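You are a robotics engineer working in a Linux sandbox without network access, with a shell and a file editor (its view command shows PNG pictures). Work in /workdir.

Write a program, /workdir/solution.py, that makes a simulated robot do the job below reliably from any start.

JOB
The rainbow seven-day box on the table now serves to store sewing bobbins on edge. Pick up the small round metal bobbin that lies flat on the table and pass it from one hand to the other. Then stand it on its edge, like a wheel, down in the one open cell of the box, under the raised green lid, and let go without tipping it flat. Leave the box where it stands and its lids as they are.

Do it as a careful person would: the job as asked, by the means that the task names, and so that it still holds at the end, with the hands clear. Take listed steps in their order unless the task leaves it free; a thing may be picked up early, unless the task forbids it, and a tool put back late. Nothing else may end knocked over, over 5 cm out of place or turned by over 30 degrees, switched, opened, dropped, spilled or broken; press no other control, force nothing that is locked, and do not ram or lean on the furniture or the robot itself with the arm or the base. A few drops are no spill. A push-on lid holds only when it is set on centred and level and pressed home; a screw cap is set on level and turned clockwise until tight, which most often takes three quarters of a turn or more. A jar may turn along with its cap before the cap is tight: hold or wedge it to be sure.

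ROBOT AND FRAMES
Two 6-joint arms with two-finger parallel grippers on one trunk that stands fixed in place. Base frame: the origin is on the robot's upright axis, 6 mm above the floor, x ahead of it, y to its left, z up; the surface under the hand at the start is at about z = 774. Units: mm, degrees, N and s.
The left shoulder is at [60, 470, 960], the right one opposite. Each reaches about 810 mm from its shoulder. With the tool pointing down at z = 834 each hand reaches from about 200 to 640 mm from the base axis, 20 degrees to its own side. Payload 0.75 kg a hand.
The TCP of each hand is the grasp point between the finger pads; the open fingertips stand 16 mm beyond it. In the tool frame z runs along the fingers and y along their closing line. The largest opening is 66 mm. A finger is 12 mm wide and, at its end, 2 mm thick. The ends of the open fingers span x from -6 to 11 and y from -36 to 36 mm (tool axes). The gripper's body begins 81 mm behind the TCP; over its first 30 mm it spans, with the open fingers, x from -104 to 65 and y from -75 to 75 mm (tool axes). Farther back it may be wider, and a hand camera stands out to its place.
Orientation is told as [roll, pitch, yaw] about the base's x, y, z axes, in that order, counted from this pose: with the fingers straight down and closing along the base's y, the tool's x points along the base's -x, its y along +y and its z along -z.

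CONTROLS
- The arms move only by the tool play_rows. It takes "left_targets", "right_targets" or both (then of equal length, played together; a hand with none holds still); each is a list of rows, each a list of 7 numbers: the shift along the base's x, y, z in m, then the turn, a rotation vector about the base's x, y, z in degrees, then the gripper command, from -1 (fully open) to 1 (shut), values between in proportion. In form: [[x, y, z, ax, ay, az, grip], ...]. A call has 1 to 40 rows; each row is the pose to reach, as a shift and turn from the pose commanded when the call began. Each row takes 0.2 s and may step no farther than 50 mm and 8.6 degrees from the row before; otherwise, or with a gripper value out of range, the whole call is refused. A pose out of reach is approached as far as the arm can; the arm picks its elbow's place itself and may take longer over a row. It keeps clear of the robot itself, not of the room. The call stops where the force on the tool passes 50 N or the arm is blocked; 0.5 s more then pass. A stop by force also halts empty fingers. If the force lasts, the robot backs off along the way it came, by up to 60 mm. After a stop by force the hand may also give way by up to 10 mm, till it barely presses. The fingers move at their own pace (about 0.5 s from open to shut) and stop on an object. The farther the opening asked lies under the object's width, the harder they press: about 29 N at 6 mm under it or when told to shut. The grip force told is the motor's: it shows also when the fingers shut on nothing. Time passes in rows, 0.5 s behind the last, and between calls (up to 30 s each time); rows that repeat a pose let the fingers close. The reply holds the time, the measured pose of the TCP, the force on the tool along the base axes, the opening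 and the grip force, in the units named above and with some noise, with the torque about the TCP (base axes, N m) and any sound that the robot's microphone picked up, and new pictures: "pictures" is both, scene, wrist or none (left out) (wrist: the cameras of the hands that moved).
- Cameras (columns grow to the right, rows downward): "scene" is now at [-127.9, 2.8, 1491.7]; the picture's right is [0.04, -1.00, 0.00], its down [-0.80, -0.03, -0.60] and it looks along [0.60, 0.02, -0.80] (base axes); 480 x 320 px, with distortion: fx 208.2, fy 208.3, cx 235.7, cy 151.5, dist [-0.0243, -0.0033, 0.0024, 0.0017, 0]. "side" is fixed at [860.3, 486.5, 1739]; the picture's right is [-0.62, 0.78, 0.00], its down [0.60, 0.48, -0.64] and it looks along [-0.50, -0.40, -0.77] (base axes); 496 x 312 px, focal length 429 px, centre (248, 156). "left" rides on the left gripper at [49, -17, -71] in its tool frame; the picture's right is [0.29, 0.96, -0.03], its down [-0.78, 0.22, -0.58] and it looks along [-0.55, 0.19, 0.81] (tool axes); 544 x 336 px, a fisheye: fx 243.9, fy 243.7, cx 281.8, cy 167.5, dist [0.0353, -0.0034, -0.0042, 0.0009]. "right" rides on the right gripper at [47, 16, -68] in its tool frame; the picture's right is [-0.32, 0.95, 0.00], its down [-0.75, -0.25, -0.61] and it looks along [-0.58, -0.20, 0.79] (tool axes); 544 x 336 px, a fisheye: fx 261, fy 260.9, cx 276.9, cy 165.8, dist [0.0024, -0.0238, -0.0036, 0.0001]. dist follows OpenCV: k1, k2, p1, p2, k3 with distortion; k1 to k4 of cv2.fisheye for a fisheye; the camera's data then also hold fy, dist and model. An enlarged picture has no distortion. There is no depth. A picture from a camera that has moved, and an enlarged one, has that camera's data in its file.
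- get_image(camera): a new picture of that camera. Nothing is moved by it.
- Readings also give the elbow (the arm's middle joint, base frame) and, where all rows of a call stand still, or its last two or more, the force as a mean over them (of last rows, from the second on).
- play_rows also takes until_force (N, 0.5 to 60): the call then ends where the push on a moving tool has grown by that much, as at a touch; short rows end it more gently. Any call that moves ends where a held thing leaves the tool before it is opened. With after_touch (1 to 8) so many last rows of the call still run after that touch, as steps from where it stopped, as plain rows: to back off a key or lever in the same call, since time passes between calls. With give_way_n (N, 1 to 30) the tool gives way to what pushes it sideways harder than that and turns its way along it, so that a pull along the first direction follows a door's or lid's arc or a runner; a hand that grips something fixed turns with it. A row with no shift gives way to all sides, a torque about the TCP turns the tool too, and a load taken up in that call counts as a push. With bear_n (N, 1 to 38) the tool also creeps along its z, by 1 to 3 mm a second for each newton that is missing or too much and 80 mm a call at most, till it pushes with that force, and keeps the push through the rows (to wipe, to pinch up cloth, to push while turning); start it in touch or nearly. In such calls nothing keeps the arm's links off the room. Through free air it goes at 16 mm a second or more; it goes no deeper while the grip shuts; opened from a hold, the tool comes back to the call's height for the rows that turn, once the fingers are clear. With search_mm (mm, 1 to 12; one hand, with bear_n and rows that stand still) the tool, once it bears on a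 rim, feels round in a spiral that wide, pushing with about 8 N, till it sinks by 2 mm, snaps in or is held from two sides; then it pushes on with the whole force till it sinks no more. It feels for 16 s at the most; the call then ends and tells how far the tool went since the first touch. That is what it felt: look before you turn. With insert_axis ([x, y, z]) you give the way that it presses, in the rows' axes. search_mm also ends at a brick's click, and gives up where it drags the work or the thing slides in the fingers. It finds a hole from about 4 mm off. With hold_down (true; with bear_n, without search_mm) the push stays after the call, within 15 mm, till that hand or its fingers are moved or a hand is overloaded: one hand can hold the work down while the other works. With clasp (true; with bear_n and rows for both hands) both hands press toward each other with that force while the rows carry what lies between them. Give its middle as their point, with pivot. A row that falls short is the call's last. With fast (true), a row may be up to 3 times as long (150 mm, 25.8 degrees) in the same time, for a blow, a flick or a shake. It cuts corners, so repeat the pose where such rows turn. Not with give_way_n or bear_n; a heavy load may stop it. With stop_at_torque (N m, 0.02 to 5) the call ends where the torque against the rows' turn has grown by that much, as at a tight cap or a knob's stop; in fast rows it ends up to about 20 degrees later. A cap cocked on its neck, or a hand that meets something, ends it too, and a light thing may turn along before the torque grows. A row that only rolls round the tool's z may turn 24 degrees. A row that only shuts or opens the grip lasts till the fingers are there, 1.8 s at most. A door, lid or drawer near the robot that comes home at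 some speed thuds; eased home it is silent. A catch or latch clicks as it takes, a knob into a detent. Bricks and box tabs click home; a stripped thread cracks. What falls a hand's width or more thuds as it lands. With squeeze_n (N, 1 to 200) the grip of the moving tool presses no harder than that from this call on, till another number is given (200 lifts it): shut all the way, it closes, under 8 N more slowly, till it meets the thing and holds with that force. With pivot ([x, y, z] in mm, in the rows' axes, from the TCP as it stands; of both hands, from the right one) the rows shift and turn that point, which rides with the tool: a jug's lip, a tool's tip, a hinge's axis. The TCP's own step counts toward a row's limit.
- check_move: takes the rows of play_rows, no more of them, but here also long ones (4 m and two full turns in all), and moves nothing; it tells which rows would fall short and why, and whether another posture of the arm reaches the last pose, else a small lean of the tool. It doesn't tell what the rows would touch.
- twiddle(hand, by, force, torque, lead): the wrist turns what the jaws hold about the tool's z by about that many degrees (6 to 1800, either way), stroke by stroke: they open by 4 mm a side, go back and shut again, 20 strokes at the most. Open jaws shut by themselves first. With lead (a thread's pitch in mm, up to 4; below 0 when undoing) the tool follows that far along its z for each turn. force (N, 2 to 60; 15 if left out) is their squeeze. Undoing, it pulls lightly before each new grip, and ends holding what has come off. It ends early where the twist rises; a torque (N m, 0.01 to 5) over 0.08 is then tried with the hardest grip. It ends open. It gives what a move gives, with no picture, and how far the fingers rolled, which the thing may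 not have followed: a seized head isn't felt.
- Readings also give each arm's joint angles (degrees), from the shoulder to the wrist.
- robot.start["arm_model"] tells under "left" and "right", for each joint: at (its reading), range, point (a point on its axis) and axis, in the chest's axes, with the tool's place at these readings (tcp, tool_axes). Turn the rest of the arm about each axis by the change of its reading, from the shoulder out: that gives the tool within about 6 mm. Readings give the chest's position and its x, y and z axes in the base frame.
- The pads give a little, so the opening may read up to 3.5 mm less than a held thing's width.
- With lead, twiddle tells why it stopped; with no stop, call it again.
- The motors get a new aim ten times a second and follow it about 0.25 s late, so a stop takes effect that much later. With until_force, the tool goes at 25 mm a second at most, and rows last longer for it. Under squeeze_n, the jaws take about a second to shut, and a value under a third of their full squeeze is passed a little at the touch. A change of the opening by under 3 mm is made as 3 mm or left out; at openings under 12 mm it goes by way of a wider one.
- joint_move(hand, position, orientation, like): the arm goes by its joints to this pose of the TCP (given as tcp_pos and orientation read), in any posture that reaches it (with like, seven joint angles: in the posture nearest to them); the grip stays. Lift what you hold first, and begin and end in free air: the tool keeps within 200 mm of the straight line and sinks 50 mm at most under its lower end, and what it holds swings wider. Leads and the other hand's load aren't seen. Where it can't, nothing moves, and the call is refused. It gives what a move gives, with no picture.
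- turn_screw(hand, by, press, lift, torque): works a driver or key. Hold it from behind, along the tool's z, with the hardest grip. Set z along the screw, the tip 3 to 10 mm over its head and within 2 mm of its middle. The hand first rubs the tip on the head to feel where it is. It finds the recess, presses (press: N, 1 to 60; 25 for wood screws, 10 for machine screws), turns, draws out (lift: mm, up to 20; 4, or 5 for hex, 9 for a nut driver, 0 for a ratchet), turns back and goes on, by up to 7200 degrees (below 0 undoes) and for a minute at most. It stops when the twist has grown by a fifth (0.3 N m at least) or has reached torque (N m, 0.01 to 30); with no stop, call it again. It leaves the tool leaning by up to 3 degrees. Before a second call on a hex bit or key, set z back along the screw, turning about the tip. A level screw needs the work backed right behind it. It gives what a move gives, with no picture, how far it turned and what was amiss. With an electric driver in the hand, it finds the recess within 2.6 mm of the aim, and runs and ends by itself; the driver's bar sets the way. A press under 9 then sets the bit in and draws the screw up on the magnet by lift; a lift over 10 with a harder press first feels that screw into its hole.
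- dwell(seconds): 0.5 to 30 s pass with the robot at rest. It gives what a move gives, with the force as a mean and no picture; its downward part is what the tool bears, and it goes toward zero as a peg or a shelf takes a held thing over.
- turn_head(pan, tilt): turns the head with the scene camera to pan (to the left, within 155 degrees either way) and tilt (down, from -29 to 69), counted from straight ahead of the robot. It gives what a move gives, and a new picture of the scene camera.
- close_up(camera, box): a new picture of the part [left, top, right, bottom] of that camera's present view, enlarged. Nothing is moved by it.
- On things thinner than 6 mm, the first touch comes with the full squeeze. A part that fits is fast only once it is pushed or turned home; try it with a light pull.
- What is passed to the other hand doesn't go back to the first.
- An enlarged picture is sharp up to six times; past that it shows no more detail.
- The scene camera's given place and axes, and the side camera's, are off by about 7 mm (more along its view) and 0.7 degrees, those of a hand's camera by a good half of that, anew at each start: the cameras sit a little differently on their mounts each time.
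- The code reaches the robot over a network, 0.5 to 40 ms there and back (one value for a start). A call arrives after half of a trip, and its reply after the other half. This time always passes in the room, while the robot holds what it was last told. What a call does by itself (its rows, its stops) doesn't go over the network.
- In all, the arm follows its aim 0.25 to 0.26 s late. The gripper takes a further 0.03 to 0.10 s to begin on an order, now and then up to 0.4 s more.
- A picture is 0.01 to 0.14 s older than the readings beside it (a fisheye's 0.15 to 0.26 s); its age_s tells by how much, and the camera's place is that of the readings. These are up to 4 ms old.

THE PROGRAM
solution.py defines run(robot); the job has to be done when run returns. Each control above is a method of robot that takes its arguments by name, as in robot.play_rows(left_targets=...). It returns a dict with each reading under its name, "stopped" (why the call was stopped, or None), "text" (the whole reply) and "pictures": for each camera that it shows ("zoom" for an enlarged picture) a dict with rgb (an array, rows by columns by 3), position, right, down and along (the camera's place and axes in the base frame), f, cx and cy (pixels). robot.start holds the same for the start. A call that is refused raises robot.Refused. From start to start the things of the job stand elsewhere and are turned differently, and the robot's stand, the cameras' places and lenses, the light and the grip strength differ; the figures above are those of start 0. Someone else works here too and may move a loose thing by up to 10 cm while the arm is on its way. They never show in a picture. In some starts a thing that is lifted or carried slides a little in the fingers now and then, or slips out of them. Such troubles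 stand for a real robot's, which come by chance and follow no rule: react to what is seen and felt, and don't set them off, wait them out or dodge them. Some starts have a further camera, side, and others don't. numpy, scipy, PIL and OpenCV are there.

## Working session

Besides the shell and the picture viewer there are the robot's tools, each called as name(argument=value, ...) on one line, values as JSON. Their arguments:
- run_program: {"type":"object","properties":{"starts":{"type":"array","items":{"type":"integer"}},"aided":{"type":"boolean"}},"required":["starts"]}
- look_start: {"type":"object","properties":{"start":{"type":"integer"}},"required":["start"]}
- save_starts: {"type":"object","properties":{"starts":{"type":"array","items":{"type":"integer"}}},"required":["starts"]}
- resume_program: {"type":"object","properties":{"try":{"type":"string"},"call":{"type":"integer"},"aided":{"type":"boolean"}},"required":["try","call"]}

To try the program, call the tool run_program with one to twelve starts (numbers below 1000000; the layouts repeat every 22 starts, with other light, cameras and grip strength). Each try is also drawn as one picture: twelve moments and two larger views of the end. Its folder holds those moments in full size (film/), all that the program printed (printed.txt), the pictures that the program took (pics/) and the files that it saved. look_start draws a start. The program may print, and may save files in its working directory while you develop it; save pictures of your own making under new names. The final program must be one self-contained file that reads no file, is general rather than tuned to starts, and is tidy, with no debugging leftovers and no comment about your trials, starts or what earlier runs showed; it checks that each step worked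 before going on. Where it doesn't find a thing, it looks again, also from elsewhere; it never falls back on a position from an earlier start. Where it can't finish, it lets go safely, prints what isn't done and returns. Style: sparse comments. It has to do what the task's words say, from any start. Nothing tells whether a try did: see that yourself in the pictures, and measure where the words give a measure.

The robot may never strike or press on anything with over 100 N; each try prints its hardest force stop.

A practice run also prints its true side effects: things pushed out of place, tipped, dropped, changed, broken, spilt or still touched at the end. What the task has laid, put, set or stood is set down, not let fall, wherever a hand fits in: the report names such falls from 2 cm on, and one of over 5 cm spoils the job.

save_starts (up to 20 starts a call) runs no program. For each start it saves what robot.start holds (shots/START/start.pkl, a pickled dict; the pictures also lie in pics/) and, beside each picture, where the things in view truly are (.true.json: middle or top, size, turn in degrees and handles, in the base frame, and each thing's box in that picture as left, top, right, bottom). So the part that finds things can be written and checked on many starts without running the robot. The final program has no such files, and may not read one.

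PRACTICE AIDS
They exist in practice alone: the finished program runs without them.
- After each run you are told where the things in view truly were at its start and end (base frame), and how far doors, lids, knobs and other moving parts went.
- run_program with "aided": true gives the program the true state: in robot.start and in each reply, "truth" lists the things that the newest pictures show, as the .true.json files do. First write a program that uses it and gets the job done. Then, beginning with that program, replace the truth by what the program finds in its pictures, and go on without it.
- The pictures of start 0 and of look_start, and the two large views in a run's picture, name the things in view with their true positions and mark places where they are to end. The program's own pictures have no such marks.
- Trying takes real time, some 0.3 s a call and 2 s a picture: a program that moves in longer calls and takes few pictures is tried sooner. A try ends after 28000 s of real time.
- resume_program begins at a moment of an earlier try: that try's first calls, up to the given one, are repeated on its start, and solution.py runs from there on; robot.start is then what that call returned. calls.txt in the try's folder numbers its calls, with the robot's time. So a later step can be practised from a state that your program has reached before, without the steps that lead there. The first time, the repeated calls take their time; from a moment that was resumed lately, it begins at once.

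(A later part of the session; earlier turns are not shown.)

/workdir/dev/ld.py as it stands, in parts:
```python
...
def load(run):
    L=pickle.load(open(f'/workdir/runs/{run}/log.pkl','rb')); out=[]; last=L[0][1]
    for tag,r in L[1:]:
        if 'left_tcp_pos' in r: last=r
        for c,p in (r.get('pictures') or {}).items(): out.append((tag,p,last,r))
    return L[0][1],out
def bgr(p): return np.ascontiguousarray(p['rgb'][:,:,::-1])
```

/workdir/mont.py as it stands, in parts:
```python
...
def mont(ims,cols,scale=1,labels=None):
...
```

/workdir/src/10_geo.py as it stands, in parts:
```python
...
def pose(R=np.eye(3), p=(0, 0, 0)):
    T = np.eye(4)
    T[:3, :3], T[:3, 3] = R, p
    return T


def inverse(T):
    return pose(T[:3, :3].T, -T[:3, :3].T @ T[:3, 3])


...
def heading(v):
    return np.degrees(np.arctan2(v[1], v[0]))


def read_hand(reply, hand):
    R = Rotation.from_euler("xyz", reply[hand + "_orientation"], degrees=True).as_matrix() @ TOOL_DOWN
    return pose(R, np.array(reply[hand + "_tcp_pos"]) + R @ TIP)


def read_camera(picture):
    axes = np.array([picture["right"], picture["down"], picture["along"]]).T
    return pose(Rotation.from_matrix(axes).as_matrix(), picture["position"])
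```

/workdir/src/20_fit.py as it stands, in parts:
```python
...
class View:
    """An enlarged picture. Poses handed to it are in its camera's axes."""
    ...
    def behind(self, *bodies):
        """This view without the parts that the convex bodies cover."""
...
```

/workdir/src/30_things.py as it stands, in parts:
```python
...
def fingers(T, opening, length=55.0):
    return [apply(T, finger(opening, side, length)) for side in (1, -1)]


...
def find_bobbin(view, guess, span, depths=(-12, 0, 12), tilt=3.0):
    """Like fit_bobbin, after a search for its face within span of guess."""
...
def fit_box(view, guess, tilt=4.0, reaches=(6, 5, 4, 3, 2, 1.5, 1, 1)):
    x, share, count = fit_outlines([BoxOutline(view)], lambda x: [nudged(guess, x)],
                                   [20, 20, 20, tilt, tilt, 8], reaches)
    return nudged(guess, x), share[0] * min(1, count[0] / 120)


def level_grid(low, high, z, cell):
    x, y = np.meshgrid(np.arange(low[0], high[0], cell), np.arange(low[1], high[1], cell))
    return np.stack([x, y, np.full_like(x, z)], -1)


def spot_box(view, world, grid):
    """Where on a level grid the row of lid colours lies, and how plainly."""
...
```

```bash
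cd /workdir && cat src/30_things.py src/40_rig.py
```

```text
# ---------------------------------------------------------------- the fingers

def finger(opening, side, length=30.0):
    """Corners of a finger's wedge-shaped end."""
    return np.array([[x, side * (opening / 2 + y), -d] for d in (0.0, length)
                     for x in (-4.9 - 0.36 * d, 4.9 + 0.203 * d) for y in (0.1 * d, 1.45 + 0.452 * d)])


def fingers(T, opening, length=55.0):
    return [apply(T, finger(opening, side, length)) for side in (1, -1)]


class FingersOutline(Outline):
    def __init__(self, view, opening):
        super().__init__(view)
        self.opening = opening

    def edges(self, T):
        parts = []
        for side in (1, -1):
            points, normals = strew(self.view, T, silhouette(self.view, T, finger(self.opening, side)), 0.8, 0.4)
            other = self.view.project(apply(T, finger(self.opening, -side, 55.0)))
            keep = (points[:, 2] > -28) & ~covered(self.view.project(apply(T, points)), other)
            parts.append((points[keep], normals[keep]))
        points, normals = map(np.vstack, zip(*parts))
        return points, normals, np.zeros_like(points)

    def contrast(self, inner, outer, colour):
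        return np.log((outer.max(-1) + 15) / (inner.max(-1) + 15)) / 0.6

    def match(self, T, shifts, blur):
        """How much dark-to-light edge the outline meets after each of the shifts."""
        view = self.view
        points, normals, _ = self.edges(T)
        weight = np.exp(points[::2, 2] / 15)
        pixels = view.project(apply(T, points[::2]).astype(np.float32) + shifts[:, None].astype(np.float32))
        width = blur * view.f[0] / 100
        light = cv2.GaussianBlur(np.log(view.rgb.max(-1) + 15), (0, 0), width / 2)
        light[~view.shows(np.indices(light.shape)[::-1].transpose(1, 2, 0))] = np.nan
        rise = light[view.index(pixels + width * normals[::2])] - light[view.index(pixels - width * normals[::2])]
        return np.nan_to_num(np.clip(rise, -0.2, 0.7), nan=0.15) @ weight


# ---------------------------------------------------------------- the bobbin (axis along its z)

RADIUS, HALF_WIDTH = 10.5, 5.5
FACE_RADIUS, THREAD_RADIUS, FLANGE = 10.2, 8.5, 0.8


def dodecagon(radius, z):
    corner = np.radians(np.arange(15, 360, 30))
    return np.stack([radius * np.cos(corner), radius * np.sin(corner), np.full(12, z)], 1)


BOBBIN = np.vstack([dodecagon(RADIUS, HALF_WIDTH), dodecagon(RADIUS, -HALF_WIDTH)])


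class BobbinOutline(Outline):
    """The near face from within, and the rim of the far flange from without."""

    def edges(self, T):
        view, near = self.view, np.sign(inverse(T)[2, 3])
        face, outward = strew(view, T, dodecagon(FACE_RADIUS, near * HALF_WIDTH), 0.6, 0.5)
        rim, away = strew(view, T, dodecagon(RADIUS, -near * (HALF_WIDTH - FLANGE / 2)), 0.9, 0.5)
        front = view.project(apply(T, np.vstack([dodecagon(RADIUS + 0.8, near * HALF_WIDTH),
                                                 dodecagon(RADIUS - 0.3, -near * HALF_WIDTH * 0.8)])))
        keep = ~covered(view.project(apply(T, rim)), front)
        points, normals = np.vstack([face, rim[keep]]), np.vstack([outward, -away[keep]])
        inner = view.project(apply(T, points)) - normals * 1.4 * view.f[0] / T[2, 3]
        return points, normals, view.colour(inner[None])[0]

    def contrast(self, inner, outer, colour):
        off_inner, off_outer = np.linalg.norm(inner - colour, axis=-1), np.linalg.norm(outer - colour, axis=-1)
        first = (off_outer > off_inner) / (1 + (off_inner / (12 + 0.4 * off_outer)) ** 4)
        return np.linalg.norm(inner - outer, axis=-1) / 22 * first


def fit_bobbin(view, guess, shift=10.0, tilt=3.0, reaches=(2, 1.4, 1, 0.7, 0.5)):
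    """The bobbin's pose near guess, and the share of its outline that is seen there."""
    outline, fits = BobbinOutline(view), []
    for spin in (0, -10, 10):
        x, share, count = fit_outlines([outline], lambda x: [nudged(guess, x)], [shift] * 3 + [tilt, tilt, 20],
                                       reaches, [0, 0, 0, 0, 0, spin])
        fits.append((nudged(guess, x), share[0] * min(1, count[0] / 50)))
    return max(fits, key=lambda fit: fit[1])


def find_bobbin(view, guess, span, depths=(-12, 0, 12), tilt=3.0):
    """Like fit_bobbin, after a search for its face within span of guess."""
    steps = np.arange(-span, span + 0.1, 1.0)
    shifts = np.array(list(itertools.product(steps, steps, depths)))
    spokes = np.vstack([dodecagon(1.0, 0), dodecagon(0.97, 0) @ turn(15 * Z)])
    centres = shifts[:, None] + np.sign(inverse(guess)[2, 3]) * HALF_WIDTH * Z
    core, inner, outer = (view.project(apply(guess, centres + r * spokes)) for r in (6.5, 9.0, 11.4))
    rise = np.linalg.norm(view.rgb[view.index(inner)] - view.rgb[view.index(outer)], axis=-1)
    rough = np.linalg.norm(view.rgb[view.index(inner)] - view.rgb[view.index(core)], axis=-1)
    score = np.where(view.shows(outer), rise / (rise + 2 * rough + 20), 0.15).mean(1)
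    fits = [fit_bobbin(view, guess @ pose(p=shift), tilt=tilt) for shift in peaks(shifts * [1, 1, 1], score, 2, 8)]
    return max(fits, key=lambda fit: fit[1])


# ---------------------------------------------------------------- the box
# Its frame: over the open cell's middle, level with the shut lids; x to Sunday, y to the hinges.

PITCH = 26.0
BOX_HEIGHT, CELL_DEPTH, WALL_TOP = 25.0, 23.4, -3.0
CELL_HALF = np.array([12.25, 19.6])
LID = np.array(list(itertools.product((-11.95, 11.95), (-21.9, 19.9), (0.0, -1.3))))
LID_HUES = {-1: (42, 72), 1: (172, 214), 2: (214, 266), 3: (266, 322)}
CHROMA = np.array([[0.707, -0.707, 0.0], [0.408, 0.408, -0.816]]).T


class BoxOutline(Outline):
    """The edges of the six shut lids."""

    def edges(self, T):
        view, parts = self.view, [(np.zeros((0, 3)), np.zeros((0, 2)), np.zeros((0, 3)))]
        for day in (-3, -2, -1, 1, 2, 3):
            middle = day * PITCH * X
            if apply(T, LID + middle)[:, 2].min() < 15:
                continue
            points, normals = strew(view, T, silhouette(view, T, LID + middle), 1.2, 1.2)
            own, along = points - middle, np.abs(points[:, 0])
            tab = (own[:, 1] < LID[0, 1] + 0.1) & (np.abs(own[:, 0]) < 8.5)
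            in_gap = (np.abs(own[:, 0]) > LID[-1, 0] - 0.1) & (own[:, 2] < 0) & (along > PITCH) & (along < 3 * PITCH)
            inner = view.project(apply(T, own * [0.7, 0.7, 0] + middle))
            inner, keep = inner[view.shows(inner)], ~tab & ~in_gap
            if len(inner) >= 5:
                colour = np.median(view.colour(inner[None])[0], 0)
                parts.append((points[keep], normals[keep], np.tile(colour, (keep.sum(), 1))))
        return tuple(map(np.vstack, zip(*parts)))

    def contrast(self, inner, outer, colour):
        lit = outer.max(-1) > 0.4 * colour.max(-1)
        inner, outer, colour = inner @ CHROMA, outer @ CHROMA, colour @ CHROMA
        alike = np.exp(((unit(inner) * unit(colour)).sum(-1) - 1) / 0.12)
        return ((inner - outer) * unit(colour - outer)).sum(-1) / 25 * alike * lit


def fit_box(view, guess, tilt=4.0, reaches=(6, 5, 4, 3, 2, 1.5, 1, 1)):
    x, share, count = fit_outlines([BoxOutline(view)], lambda x: [nudged(guess, x)],
                                   [20, 20, 20, tilt, tilt, 8], reaches)
    return nudged(guess, x), share[0] * min(1, count[0] / 120)


def level_grid(low, high, z, cell):
    x, y = np.meshgrid(np.arange(low[0], high[0], cell), np.arange(low[1], high[1], cell))
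    return np.stack([x, y, np.full_like(x, z)], -1)


def spot_box(view, world, grid):
    """Where on a level grid the row of lid colours lies, and how plainly."""
    cell = grid[0, 1, 0] - grid[0, 0, 0]
    pixels = view.project(apply(world, grid))
    hue, saturation, value = cv2.split(cv2.cvtColor(view.colour(pixels) / 255, cv2.COLOR_RGB2HSV))
    coloured = (saturation > 0.16) & (value > 0.3) & view.shows(pixels)
    lids = {}
    for day, (low, high) in LID_HUES.items():
        mask = cv2.medianBlur((coloured & (hue >= low) & (hue < high)).astype(np.float32), 3)
        mask = cv2.morphologyEx(mask, cv2.MORPH_CLOSE, disc(7 / cell))
        lids[day] = cv2.GaussianBlur(mask, (0, 0), 10 / cell) - cv2.GaussianBlur(mask, (0, 0), 30 / cell)
    best = (None, -np.inf)
    for yaw in range(0, 360, 3):
        u = turn(yaw * Z)[:2, 0] * PITCH / cell
        score = sum(cv2.warpAffine(lid, np.float32([[1, 0, -day * u[0]], [0, 1, -day * u[1]]]), lid.shape[::-1])
                    for day, lid in lids.items()) / len(lids)
        at = np.unravel_index(score.argmax(), score.shape)
        if score[at] > best[1]:
            best = (pose(turn(yaw * Z), grid[at]), score[at])
    return best


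# ---------------------------------------------------------------- the robot

JOINTS = [0, 1, 3, 4, 5, 6]  # waist, shoulder, elbow, forearm roll, wrist pitch, wrist roll


class Arm:
    """Kinematics in degrees and mm, and what the arm was last told."""

    def __init__(self, model, chest):
        self.at, self.range = np.array(model["at"])[JOINTS], np.array(model["range"])[JOINTS]
        self.points = apply(chest, np.array(model["point"])[JOINTS])
        self.axes = unit(np.array(model["axis"])[JOINTS]) @ chest[:3, :3].T
        R = Rotation.from_matrix(np.array(model["tool_axes"]).T).as_matrix()
        self.rest = chest @ pose(R, model["tcp"] + R @ TIP)
        self.aim = self.at.copy()
        self.grip = -1.0
        self.learnt = np.zeros((2, 6))

    def forward(self, q):
        """The hand's pose, and its shift and turn for a radian of each joint."""
        T, axes, points = np.eye(4), [], []
        for axis, point, angle in zip(self.axes, self.points, q - self.at):
            axes.append(T[:3, :3] @ axis)
            points.append(apply(T, point))
            R = turn(axis * angle)
            T = T @ pose(R, point - R @ point)
        T = T @ self.rest
        return T, np.vstack([np.cross(axes, T[:3, 3] - points).T, np.transpose(axes)])

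    def solve(self, goal, q):
        """The joint angles near q that reach goal, or None."""
        scale = np.array([1, 1, 1, 200, 200, 200])
        for _ in range(30):
            T, J = self.forward(q)
            miss = scale * np.r_[goal[:3, 3] - T[:3, 3], np.radians(turn_of(goal[:3, :3] @ T[:3, :3].T))]
            if np.abs(miss).max() < 0.02:
                within = (q > self.range[:, 0] + 3).all() and (q < self.range[:, 1] - 3).all()
                return q if within and q[2] > 18 and q[4] > 5 else None
            J = J * scale[:, None]
            step = np.degrees(np.linalg.solve(J.T @ J + np.eye(6), J.T @ miss))
            q = q + step * min(1, 25 / np.abs(step).max())
        return None

    def posture(self, goal):
        """The elbow-up joint angles that reach goal, or None."""
        wrist = apply(goal @ inverse(self.rest), self.points[4]) - self.points[1]
        if np.linalg.norm(wrist) > 605:
            return None
        q = np.array([heading(wrist) * np.sign(self.axes[0, 2]), 30, 70, 0, 70, 0])
        R = self.forward(q)[0][:3, :3]
        twist = R.T @ goal[:3, :3]
        roll = np.degrees(np.arctan2(twist[1, 0] - twist[0, 1], twist[0, 0] + twist[1, 1]))
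        roll *= np.sign(self.axes[5] @ self.rest[:3, 2])
        for q[5] in (roll, roll - 360 * np.sign(roll)):
            found = self.solve(goal, q)
            if found is not None:
                return found
        return None

    def lag(self, q):
        """Command minus angle of each joint while it turns backward, and while it turns forward."""
        T, J = self.forward(q)
        lever = (np.cross(J[3:].T, T[:3, 2])[:, 2] * 130 - J[2]) / 100
        free = np.array([[-0.15, -0.06, -1.28, -0.12, -0.28, -0.21], [0.15, 0.62, -0.35, 0.08, 0.25, 0.21]])
        loaded = np.array([[0, -0.52, 0.16, -0.8, -0.3, 0], [0, -0.18, 0.15, -1.0, -0.5, 0]])
        return free + loaded * lever + self.learnt


class Rig:
    """Moves, grips and looks. World poses are those that the readings imply."""

    def __init__(self, robot):
        self.robot = robot
        self.now = start = robot.start
        chest = pose(np.array(start["chest axes"]).T, start["chest position"])
        self.arms = {hand: Arm(start["arm_model"][hand], chest) for hand in HANDS}
        self.lenses = dict(start["pictures"])
        self.mounts = {hand: inverse(read_camera(self.lenses[hand])) @ read_hand(start, hand) for hand in HANDS}

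    def hand(self, hand):
        return read_hand(self.now, hand)

    def opening(self, hand):
        return self.now[hand + "_opening"]

    def angles(self, hand):
        read = np.array(self.now[hand + "_joint angles"])[JOINTS]
        exact = self.arms[hand].solve(self.hand(hand), read)
        return read if exact is None else exact

    def world(self, camera):
        """From the base frame to the camera's."""
        if camera in HANDS:
            return self.mounts[camera] @ inverse(self.hand(camera))
        return inverse(read_camera(self.lenses[camera]))

    def play(self, hand, aims):
        arm = self.arms[hand]
        for first in range(0, len(aims), 20):
            part = aims[first:first + 20]
            start, *path = (arm.forward(q)[0] @ pose(p=-TIP) for q in [arm.aim] + part)
            rows = [[*(T[:3, 3] - start[:3, 3]) / 1000, *turn_of(T[:3, :3] @ start[:3, :3].T), arm.grip] for T in path]
            self.now = self.robot.play_rows(**{hand + "_targets": np.array(rows).tolist()})
            arm.aim = part[-1]
            if self.now["stopped"]:
                arm.aim = self.angles(hand)
                raise Trouble(f"the {hand} arm stopped: {self.now['stopped']}")

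    def move_joints(self, hand, *ways, step=30.0):
        """Goes through the joint angles given, leading each joint by its friction."""
        arm = self.arms[hand]
        q, aims = self.angles(hand), [self.arms[hand].aim]
        lead = arm.aim - q
        for goal in ways:
            low, high = arm.lag(goal)
            change, ease = goal - q, 0.2 * (high - low)
            lead = np.where(change > 0.04, high, np.where(change < -0.04, low, np.clip(lead, low + ease, high - ease)))
            for aim, longest in ((q + lead, 35.0), (goal + lead, step)):
                begin = aims[-1]
                rates = [arm.forward(begin + s * (aim - begin))[1] @ np.radians(aim - begin) for s in (0, 0.5, 1)]
                count = int(max(max(np.linalg.norm(r[:3]) / longest, np.linalg.norm(r[3:]) / 0.13) for r in rates)) + 1
                aims += list(np.linspace(begin, aim, count + 1)[1:])
            q = goal
        self.play(hand, aims[1:] + aims[-1:])

    def move(self, hand, *goals, step=12.0):
        """Goes by short, nearly straight ways through the poses given."""
        ways = [self.angles(hand)]
        for goal in goals:
            ways.append(self.arms[hand].solve(goal, ways[-1]))
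            if ways[-1] is None:
                raise Trouble(f"the {hand} hand cannot reach {np.round(goal[:3, 3])}")
        self.move_joints(hand, *ways[1:], step=step)

    def travel(self, hand, goal, floor):
        """Goes a long way, with the fingertips above floor until they are over goal."""
        arm, begin = self.arms[hand], self.angles(hand)
        end = arm.posture(goal)
        if end is None:
            raise Trouble(f"the {hand} hand cannot reach {np.round(goal[:3, 3])}")
        start, ways = self.hand(hand)[:3, 3], []
        for s in np.linspace(0, 1, 6):
            q = begin + s * (end - begin)
            place = start + s * (goal[:3, 3] - start)
            place[2] = max(place[2], floor)
            raised = arm.solve(pose(arm.forward(q)[0][:3, :3], place), q)
            if raised is None:
                T, J = arm.forward(q)
                raised = q + np.eye(6)[1] * np.degrees((place[2] - T[2, 3]) / J[2, 1])
            ways.append(raised)
        self.move_joints(hand, *ways, end)

    def park(self, hand):
        """Takes the hand out of the head's view; a joint move also makes its commanded pose known."""
        arm = self.arms[hand]
        shoulder = arm.points[1]
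        goal = pose(TOOL_DOWN, shoulder + [200, -0.1 * shoulder[1], 40])
        q = arm.posture(goal)
        try:
            self.now = self.robot.joint_move(hand=hand, position=apply(goal, -TIP).tolist(), orientation=[0, 0, 0],
                                             like=np.insert(q, 2, 0).tolist())
            arm.aim = self.angles(hand) if self.now["stopped"] else q
        except self.robot.Refused:
            self.travel(hand, goal, self.hand(hand)[2, 3])

    def jaws(self, hand, opening):
        arm = self.arms[hand]
        arm.grip = float(np.clip(1 - opening / 33, -1, 1))
        self.play(hand, [arm.aim] * 2)
        return self.opening(hand)

    def turn_head(self, pan, tilt):
        self.now = self.robot.turn_head(pan=pan, tilt=tilt)
        self.lenses["scene"] = self.now["pictures"]["scene"]

    def look(self, camera, point, radius):
        """An enlarged view of what lies within radius of a point of the base frame."""
        lens, local = self.lenses[camera], apply(self.world(camera), point)
        off_axis = np.arctan2(np.hypot(*local[:2]), local[2])
        out = off_axis if lens.get("model") == "fisheye" else np.tan(off_axis)
        size = np.array(np.shape(lens["rgb"])[1::-1])
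        half = np.clip(lens["f"] * np.arctan2(radius, np.linalg.norm(local)), 20, size.min() / 2 - 10)
        middle = np.clip([lens["cx"], lens["cy"]] + lens["f"] * out * unit(local[:2]), half, size - half)
        box = np.rint(np.r_[middle - half, middle + half]).astype(int).tolist()
        return View(self.robot.close_up(camera=camera, box=box)["pictures"]["zoom"])

    def look_past_fingers(self, hand, point, radius):
        return self.look(hand, point, radius).behind(*fingers(self.mounts[hand], self.opening(hand)))

    def calibrate(self, hand, openings):
        """Finds from the fingers' outlines where the hand truly is for its camera."""
        outlines, mount = [], self.mounts[hand]
        for opening in openings:
            opening = self.jaws(hand, opening)
            outlines.append(FingersOutline(self.look(hand, self.hand(hand)[:3, 3], opening / 2 + 16), opening))
        shifts = np.array(list(itertools.product(np.arange(-12.0, 13, 2), repeat=3)))
        score = sum(outline.match(mount, shifts @ mount[:3, :3].T, 2.0) for outline in outlines)
        fits = [fit_outlines(outlines, lambda x: [nudged(mount, x)] * len(outlines), [6, 6, 6, 0.4, 0.4, 0.4],
                             (3, 2, 1.3, 0.8, 0.6), [*shift, 0, 0, 0]) for shift in peaks(shifts, score, 3, 5)]
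        x, share, _ = max(fits, key=lambda fit: fit[1].mean())
        if share.mean() > 0.5:
            self.mounts[hand] = nudged(mount, x)
        return share.mean() > 0.5
```

```bash
cd /workdir && cat dev/surv.py dev/ld.py mont.py lay.py; ls runs/006_start9 runs/006_start9/pics
```

```text
def run(robot):
    import pickle
    rig=Rig(robot); L=[('start',robot.start)]
    for h in HANDS: rig.park(h)
    rig.turn_head(2,48); L.append(('scene',rig.now))
    for box in ([125,95,275,195],[200,95,350,195],[125,78,350,228]):
        L.append(('z',robot.close_up(camera='scene',box=box)))
    pickle.dump(L,open('log.pkl','wb'))
import sys; sys.path+=['/workdir','/workdir/dev']
import pickle,numpy as np,cv2
from mont import mont
np.set_printoptions(suppress=True,precision=2,linewidth=200)
def load(run):
    L=pickle.load(open(f'/workdir/runs/{run}/log.pkl','rb')); out=[]; last=L[0][1]
    for tag,r in L[1:]:
        if 'left_tcp_pos' in r: last=r
        for c,p in (r.get('pictures') or {}).items(): out.append((tag,p,last,r))
    return L[0][1],out
def bgr(p): return np.ascontiguousarray(p['rgb'][:,:,::-1])
import cv2,numpy as np,sys
def mont(ims,cols,scale=1,labels=None):
    h=max(i.shape[0] for i in ims);w=max(i.shape[1] for i in ims)
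    rows=(len(ims)+cols-1)//cols
    M=np.zeros((rows*h,cols*w,3),np.uint8)
    for k,i in enumerate(ims):
        M[k//cols*h:k//cols*h+i.shape[0],k%cols*w:k%cols*w+i.shape[1]]=i
    if scale!=1: M=cv2.resize(M,None,fx=scale,fy=scale,interpolation=cv2.INTER_CUBIC if scale>1 else cv2.INTER_AREA)
    if labels:
        for k,l in enumerate(labels):
            cv2.putText(M,str(l),(int(k%cols*w*scale)+3,int(k//cols*h*scale)+14),0,0.45,(0,0,0),3)
            cv2.putText(M,str(l),(int(k%cols*w*scale)+3,int(k//cols*h*scale)+14),0,0.45,(0,255,255),1)
    return M
if __name__=='__main__':
    out,cols,scale=sys.argv[1],int(sys.argv[2]),float(sys.argv[3])
    fs=sys.argv[4:]
    cv2.imwrite(out,mont([cv2.imread(f) for f in fs],cols,scale,[f[-32:] for f in fs]))
import json,glob,pickle,sys,os
def things(s):
    T={}
    for f in glob.glob(f'shots/{s}/pics/*.true.json'):
        for t in json.load(open(f))['things']:
            T.setdefault(t['name'],dict(t)); 
            if 'box' in t: T[t['name']].setdefault('cams',[]).append(f.split('_')[-1][:-10])
    return T
if __name__=='__main__':
  for s in sorted(int(x) for x in os.listdir('shots')):
    T=things(s)
    d=pickle.load(open(f'shots/{s}/start.pkl','rb'))
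    b=T.get('bobbin',{});p=T.get('pill box',{});c=T.get('thursday cell of the pill box',{});l=T.get('thursday lid of the pill box',{})
    print(s,list(d['pictures']),d['left_tcp_pos'],d['right_tcp_pos'],d['head pan, tilt'])
    print('   bob',b.get('centre'),b.get('size'),b.get('tilt'),b.get('cams'),'box',p.get('centre'),p.get('size'),p.get('yaw'),'cell',c.get('top'),c.get('size'),'lid',l.get('centre'),l.get('now'))
    print('   ',[(n,t['centre'],t.get('size')) for n,t in T.items() if 'pill' not in n and n!='bobbin'])
runs/006_start9:
calls.txt
film
film.png
log.pkl
pics
printed.txt
solution.py

runs/006_start9/pics:
000_left.json
000_left.png
000_right.json
000_right.png
000_scene.json
000_scene.png
000_side.json
000_side.png
003_scene.json
003_scene.png
004_zoom.json
004_zoom.png
005_zoom.json
005_zoom.png
006_zoom.json
006_zoom.png
```

```bash
cd /workdir && python3 mont.py v/a.png 2 1.6 runs/006_start9/pics/003_scene.png runs/006_start9/pics/00[456]_zoom.png && python3 mont.py v/b.png 2 1.6 runs/006_start4/pics/003_scene.png runs/006_start4/pics/00[456]_zoom.png; cat runs/006_start9/pics/004_zoom.json; cat runs/006_start9/calls.txt
```

```text
{"position": [-122.7, 3.1, 1498.9], "right": [0.0362, -0.9993, 0.0], "down": [-0.7419, -0.0269, -0.67], "along": [0.6696, 0.0243, -0.7423], "f": 763.0, "cx": 368.1, "cy": 194.9, "age_s": 0.025}1 1.3 s joint_move
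2 3.2 s joint_move
3 4.4 s turn_head
4 4.4 s close_up
5 4.4 s close_up
6 4.5 s close_up
```

View /workdir/v/a.png

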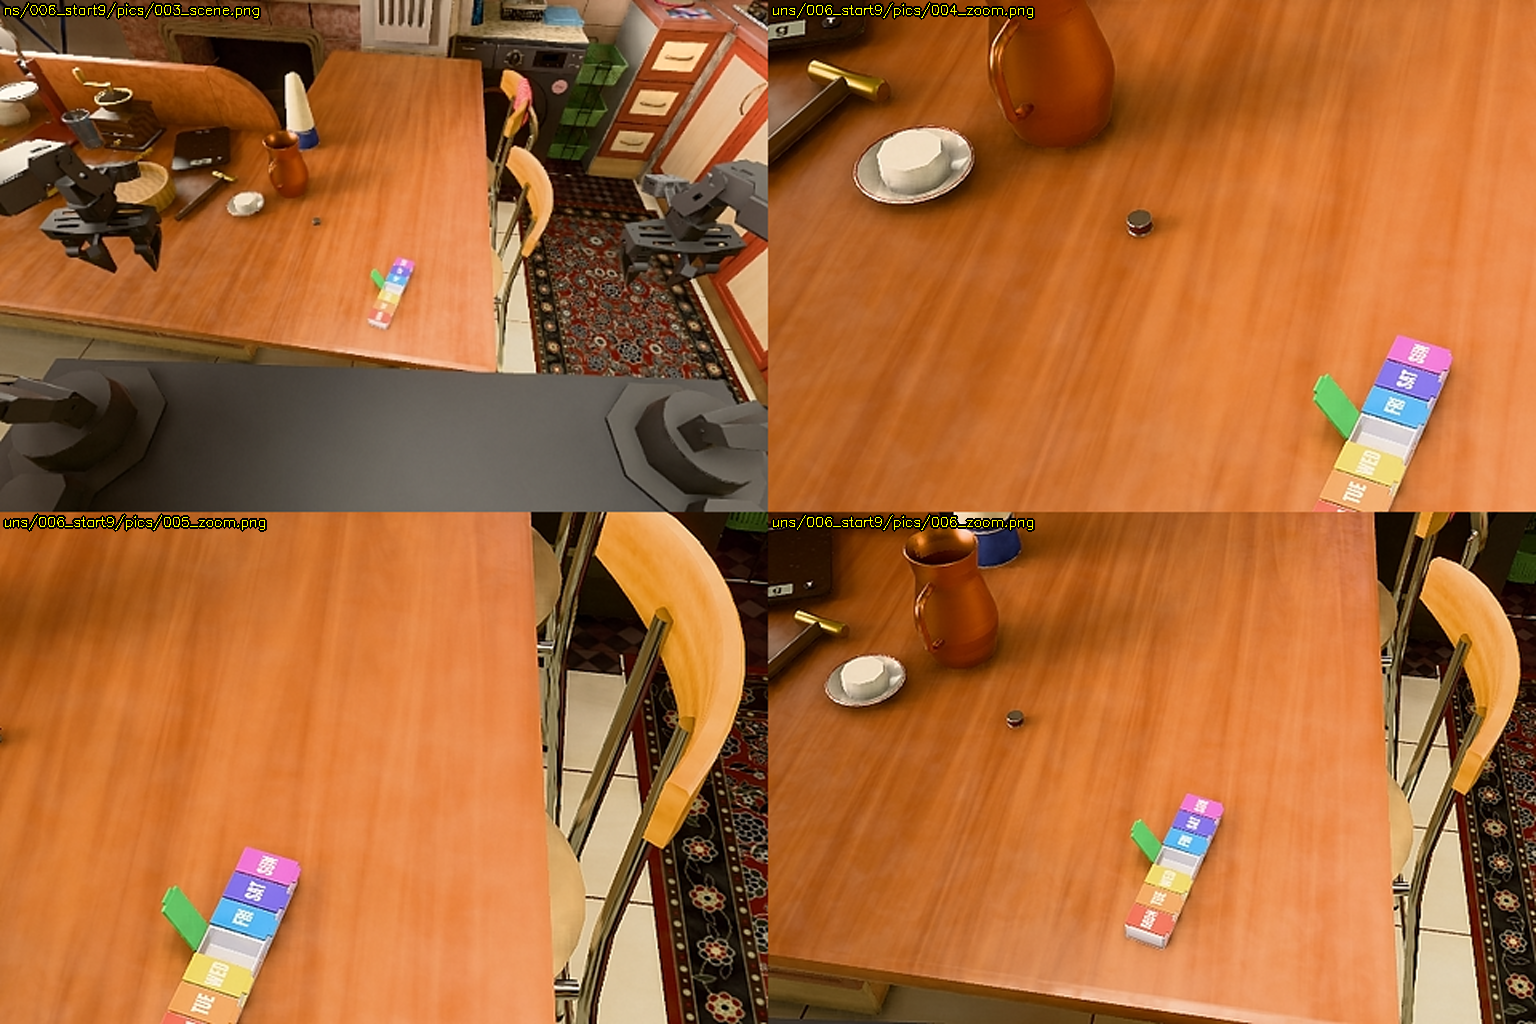

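View /workdir/v/b.png

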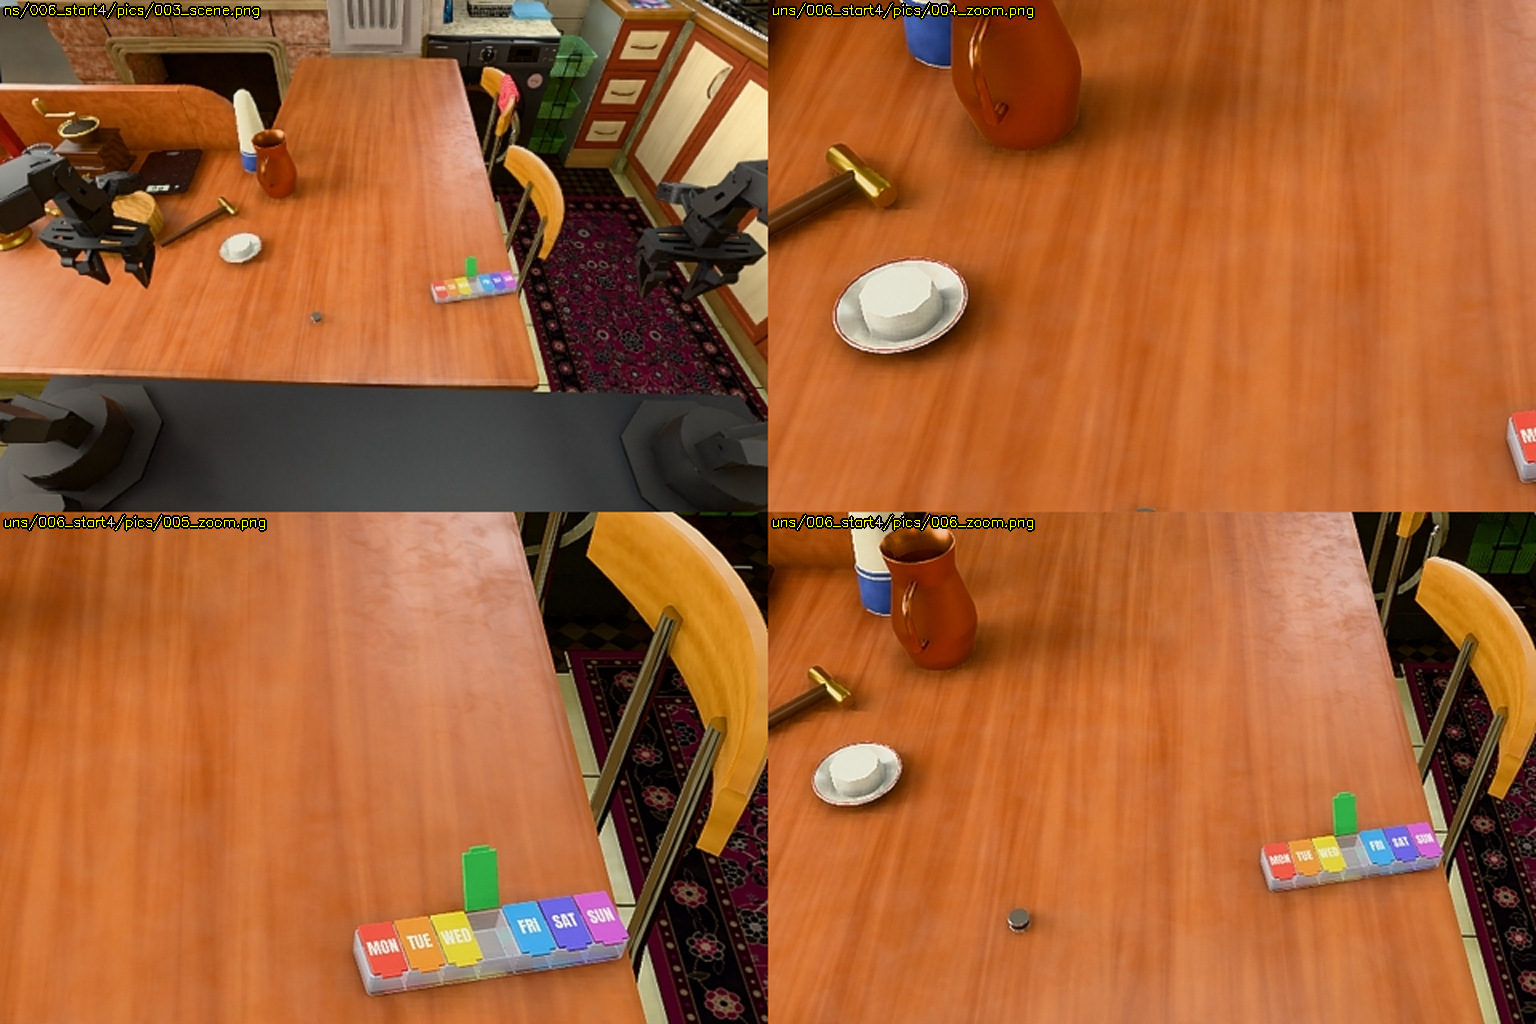

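```bash
cd /workdir && cat > dev/t1.py <<'EOF'
from ld import *
exec(''.join(open(f'/workdir/src/{f}').read() for f in ['10_geo.py','20_fit.py','30_things.py','40_rig.py']))
ims=[]
for run in ['005_start29','005_start2','005_start5','005_start36']:
    st,P=load(run)
    print(run,[(t,p['rgb'].shape[:2],round(p['f'])) for t,p,_,_ in P if 'scene' in t])
    for t,p,last,r in P:
        if t in('bob scene',): ims.append(cv2.resize(bgr(p),(380,380)))
    for t,p,last,r in P:
        if t in('bob left',) and p['rgb'].shape[0]==544: ims.append(cv2.resize(bgr(p),(380,380)))
print(len(ims)); print(st['truth'][:3])
cv2.imwrite('/workdir/v/a.png',mont(ims,4))
EOF
cd dev && python3 t1.py
```

```text
005_start29 [('scene', (320, 480), 247), ('scenez', (320, 480), 583), ('bob scene', (320, 480), 1451), ('hand scene', (320, 480), 872)]
005_start2 [('scene', (320, 480), 223), ('scenez', (320, 480), 527), ('bob scene', (320, 480), 1322), ('hand scene', (320, 480), 791)]
005_start5 [('scene', (320, 480), 241), ('scenez', (320, 480), 571), ('bob scene', (320, 480), 1423), ('hand scene', (320, 480), 854)]
005_start36 [('scene', (320, 480), 234), ('scenez', (320, 480), 560), ('bob scene', (320, 480), 1387), ('hand scene', (320, 480), 834)]
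16
[{'name': 'bobbin', 'centre': [543.0, 188.0, 794.0], 'size': [21.0, 21.0, 11.0], 'yaw': -50.0, 'tilt': 0, 'foot_top_z': [788.0, 799.0]}, {'name': 'thursday cell of the pill box', 'top': [518.0, -68.0, 790.0], 'size': [18.0, 32.0], 'yaw': -59.0}, {'name': 'wednesday lid of the pill box', 'centre': [504.0, -47.0, 812.0], 'handles': [[485.0, -58.0, 811.0]], 'moves': 'turns', 'axis': [-0.52, 0.85, 0.0], 'pivot': [522.0, -35.0, 811.0], 'now': -0.0, 'shut_open': [0.0, 125.0]}]
```

View /workdir/v/a.png

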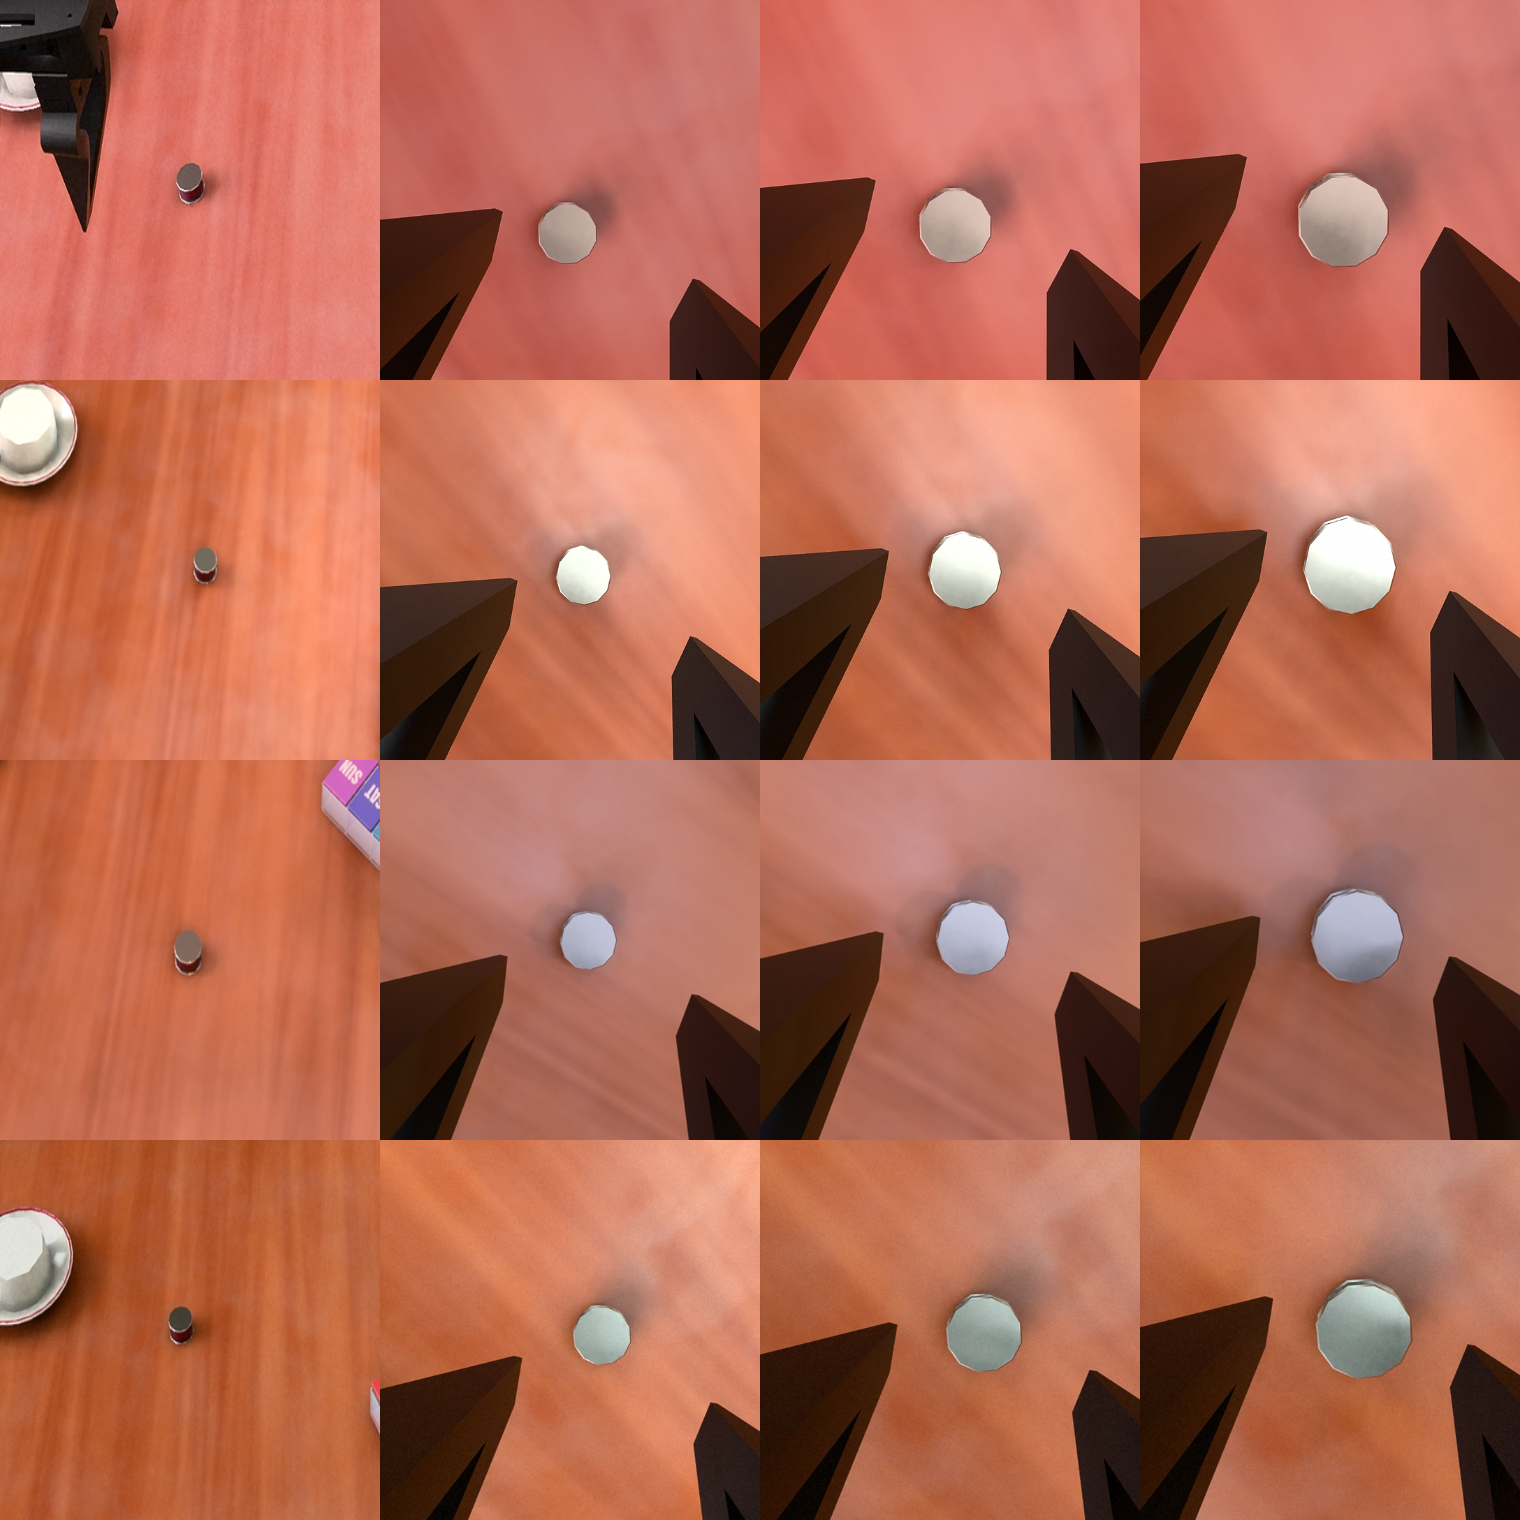

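```bash
cd /workdir && cat > dev/S.py <<'EOF'
from ld import *
import glob,time
exec(''.join(open(f).read() for f in sorted(glob.glob('/workdir/src/*.py'))))
def truth(r,name):
    for t in r.get('truth') or []:
        if t['name']==name: return t
EOF
cat > dev/t1.py <<'EOF'
from S import *
for run in ['005_start29','005_start2','005_start5','005_start36']:
    st,P=load(run); b=np.array(truth(st,'bobbin')['centre'])
    rows=[]
    for t,p,last,r in P:
        if t=='bob left' and p['rgb'].shape[0]==544:
            C=read_camera(p); t0=time.time()
            T,s=find_bobbin(View(p),inverse(C)@pose(p=b),25)
            W=C@T; rows.append((np.linalg.norm(T[:3,3]),W[2,3]))
            print(run,W[:3,3]-b,W[:3,2],round(heading(W[:3,0])%30,1),round(s,2),round(rows[-1][0],1),round(time.time()-t0,2))
    rows=np.array(rows); print('  scale',1+np.polyfit(rows[:,0],rows[:,1],1)[0])
    c=truth(st,'thursday cell of the pill box')
    for t,p,last,r in P:
        if t=='box right' and p['rgb'].shape[0]==544:
            C=read_camera(p); t0=time.time(); v=View(p).behind(*fingers(inverse(C)@read_hand(last,'right'),last['right_opening']))
            top=np.array(c['top'])+23.4*Z
            G,sc=spot_box(v,inverse(C),level_grid(top-120,top+120,top[2],2.0))
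            T,s=fit_box(v,inverse(C)@G); W=C@T
            print('   box',G[:3,3]-top,round(heading(G[:3,0])-c['yaw']),round(sc,2),'|',W[:3,3]-top,round(heading(W[:3,0])-c['yaw'],1),W[:3,2],round(s,2),round(time.time()-t0,2))
EOF
cd dev && python3 t1.py
```

```text
005_start29 [-4.5   4.21 -0.21] [-0.05 -0.01  1.  ] 10.3 0.73 187.6 0.13
005_start29 [-5.66  1.04 -4.74] [ 0.05 -0.06  1.  ] 10.4 0.83 159.5 0.13
005_start29 [-4.81 -1.54 -3.4 ] [ 0.03 -0.07  1.  ] 9.9 0.88 127.8 0.12
  scale 1.051344775094035
   box [0. 2. 0.] 8 0.44 | [-2.3  -1.61  3.48] -0.6 [ 0.03 -0.03  1.  ] 0.8 0.06
   box [8. 0. 0.] -13 0.27 | [-1.67 -3.11  2.52] -1.0 [ 0.02 -0.02  1.  ] 0.91 0.06
   box [-4.  0.  0.] -1 0.56 | [-4.44 -1.19  2.41] -1.3 [ 0.02 -0.02  1.  ] 0.88 0.07
   box [-2.  0.  0.] -1 0.57 | [-3.44 -2.23  1.49] -1.3 [ 0.02 -0.02  1.  ] 0.83 0.07
005_start2 [ 6.06 -7.74  3.16] [ 0.   -0.01  1.  ] 28.1 0.72 192.7 0.11
005_start2 [ 4.15 -6.75  1.11] [-0.16 -0.02  0.99] 27.8 0.78 150.1 0.11
005_start2 [ 2.45 -6.13  0.25] [-0.08 -0.04  1.  ] 27.9 0.79 121.1 0.12
  scale 1.0411941737993282
   box [ 4. -4.  0.] 1 0.54 | [ 3.06 -5.59 -0.63] -1.7 [0.01 0.02 1.  ] 0.85 0.07
   box [ 4. -6.  0.] -2 0.39 | [ 2.49 -4.27 -1.34] -1.4 [-0. -0.  1.] 0.74 0.06
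   box [0. 0. 0.] -2 0.6 | [-0.13 -1.17 -1.98] -1.2 [ 0.03 -0.    1.  ] 0.88 0.07
   box [ 0. -2.  0.] -5 0.59 | [ 0.58 -1.4  -2.1 ] -1.5 [ 0.02 -0.    1.  ] 0.88 0.07
005_start5 [  2.64 -12.91   7.39] [-0.16  0.05  0.99] 18.5 0.91 189.5 0.11
005_start5 [  0.39 -10.55   4.22] [-0.06  0.03  1.  ] 17.3 0.9 149.9 0.12
005_start5 [-0.54 -8.87  4.2 ] [-0.09 -0.01  1.  ] 17.9 0.85 119.7 0.12
  scale 1.0475293693808416
   box [2. 4. 0.] -8 0.48 | [-5.58  5.73  7.53] 0.4 [ 0.01 -0.04  1.  ] 0.91 0.07
   box [6. 2. 0.] -5 0.47 | [ 5.58 -0.44  0.09] -7.7 [-0.11  0.01  0.99] 0.29 0.06
   box [0. 6. 0.] 1 0.6 | [-3.75  7.52  6.33] 0.4 [ 0.   -0.04  1.  ] 0.89 0.07
   box [0. 4. 0.] -2 0.59 | [-3.39  5.59  6.1 ] 0.3 [ 0.   -0.04  1.  ] 0.9 0.07
005_start36 [-0.35 -8.97  5.42] [-0.11 -0.03  0.99] 28.1 0.81 188.4 0.1
005_start36 [-1.41 -7.15  3.14] [-0.04  0.01  1.  ] 26.9 0.9 147.4 0.11
005_start36 [-1.66 -5.77  1.72] [-0.03  0.03  1.  ] 28.0 0.84 118.1 0.11
  scale 1.0528521512149829
   box [0. 2. 0.] 2 0.59 | [1.99 1.56 3.39] 1.5 [-0.   -0.02  1.  ] 0.88 0.07
   box [6. 6. 0.] -7 0.45 | [1.3  0.46 2.35] 1.2 [-0.01 -0.03  1.  ] 0.8 0.06
   box [-6.  0.  0.] 2 0.61 | [-2.16  2.11  2.05] 0.8 [-0.02 -0.01  1.  ] 0.92 0.07
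   box [-6.  0.  0.] 2 0.61 | [-2.76  1.29  1.49] 0.8 [-0.02 -0.01  1.  ] 0.89 0.07
```

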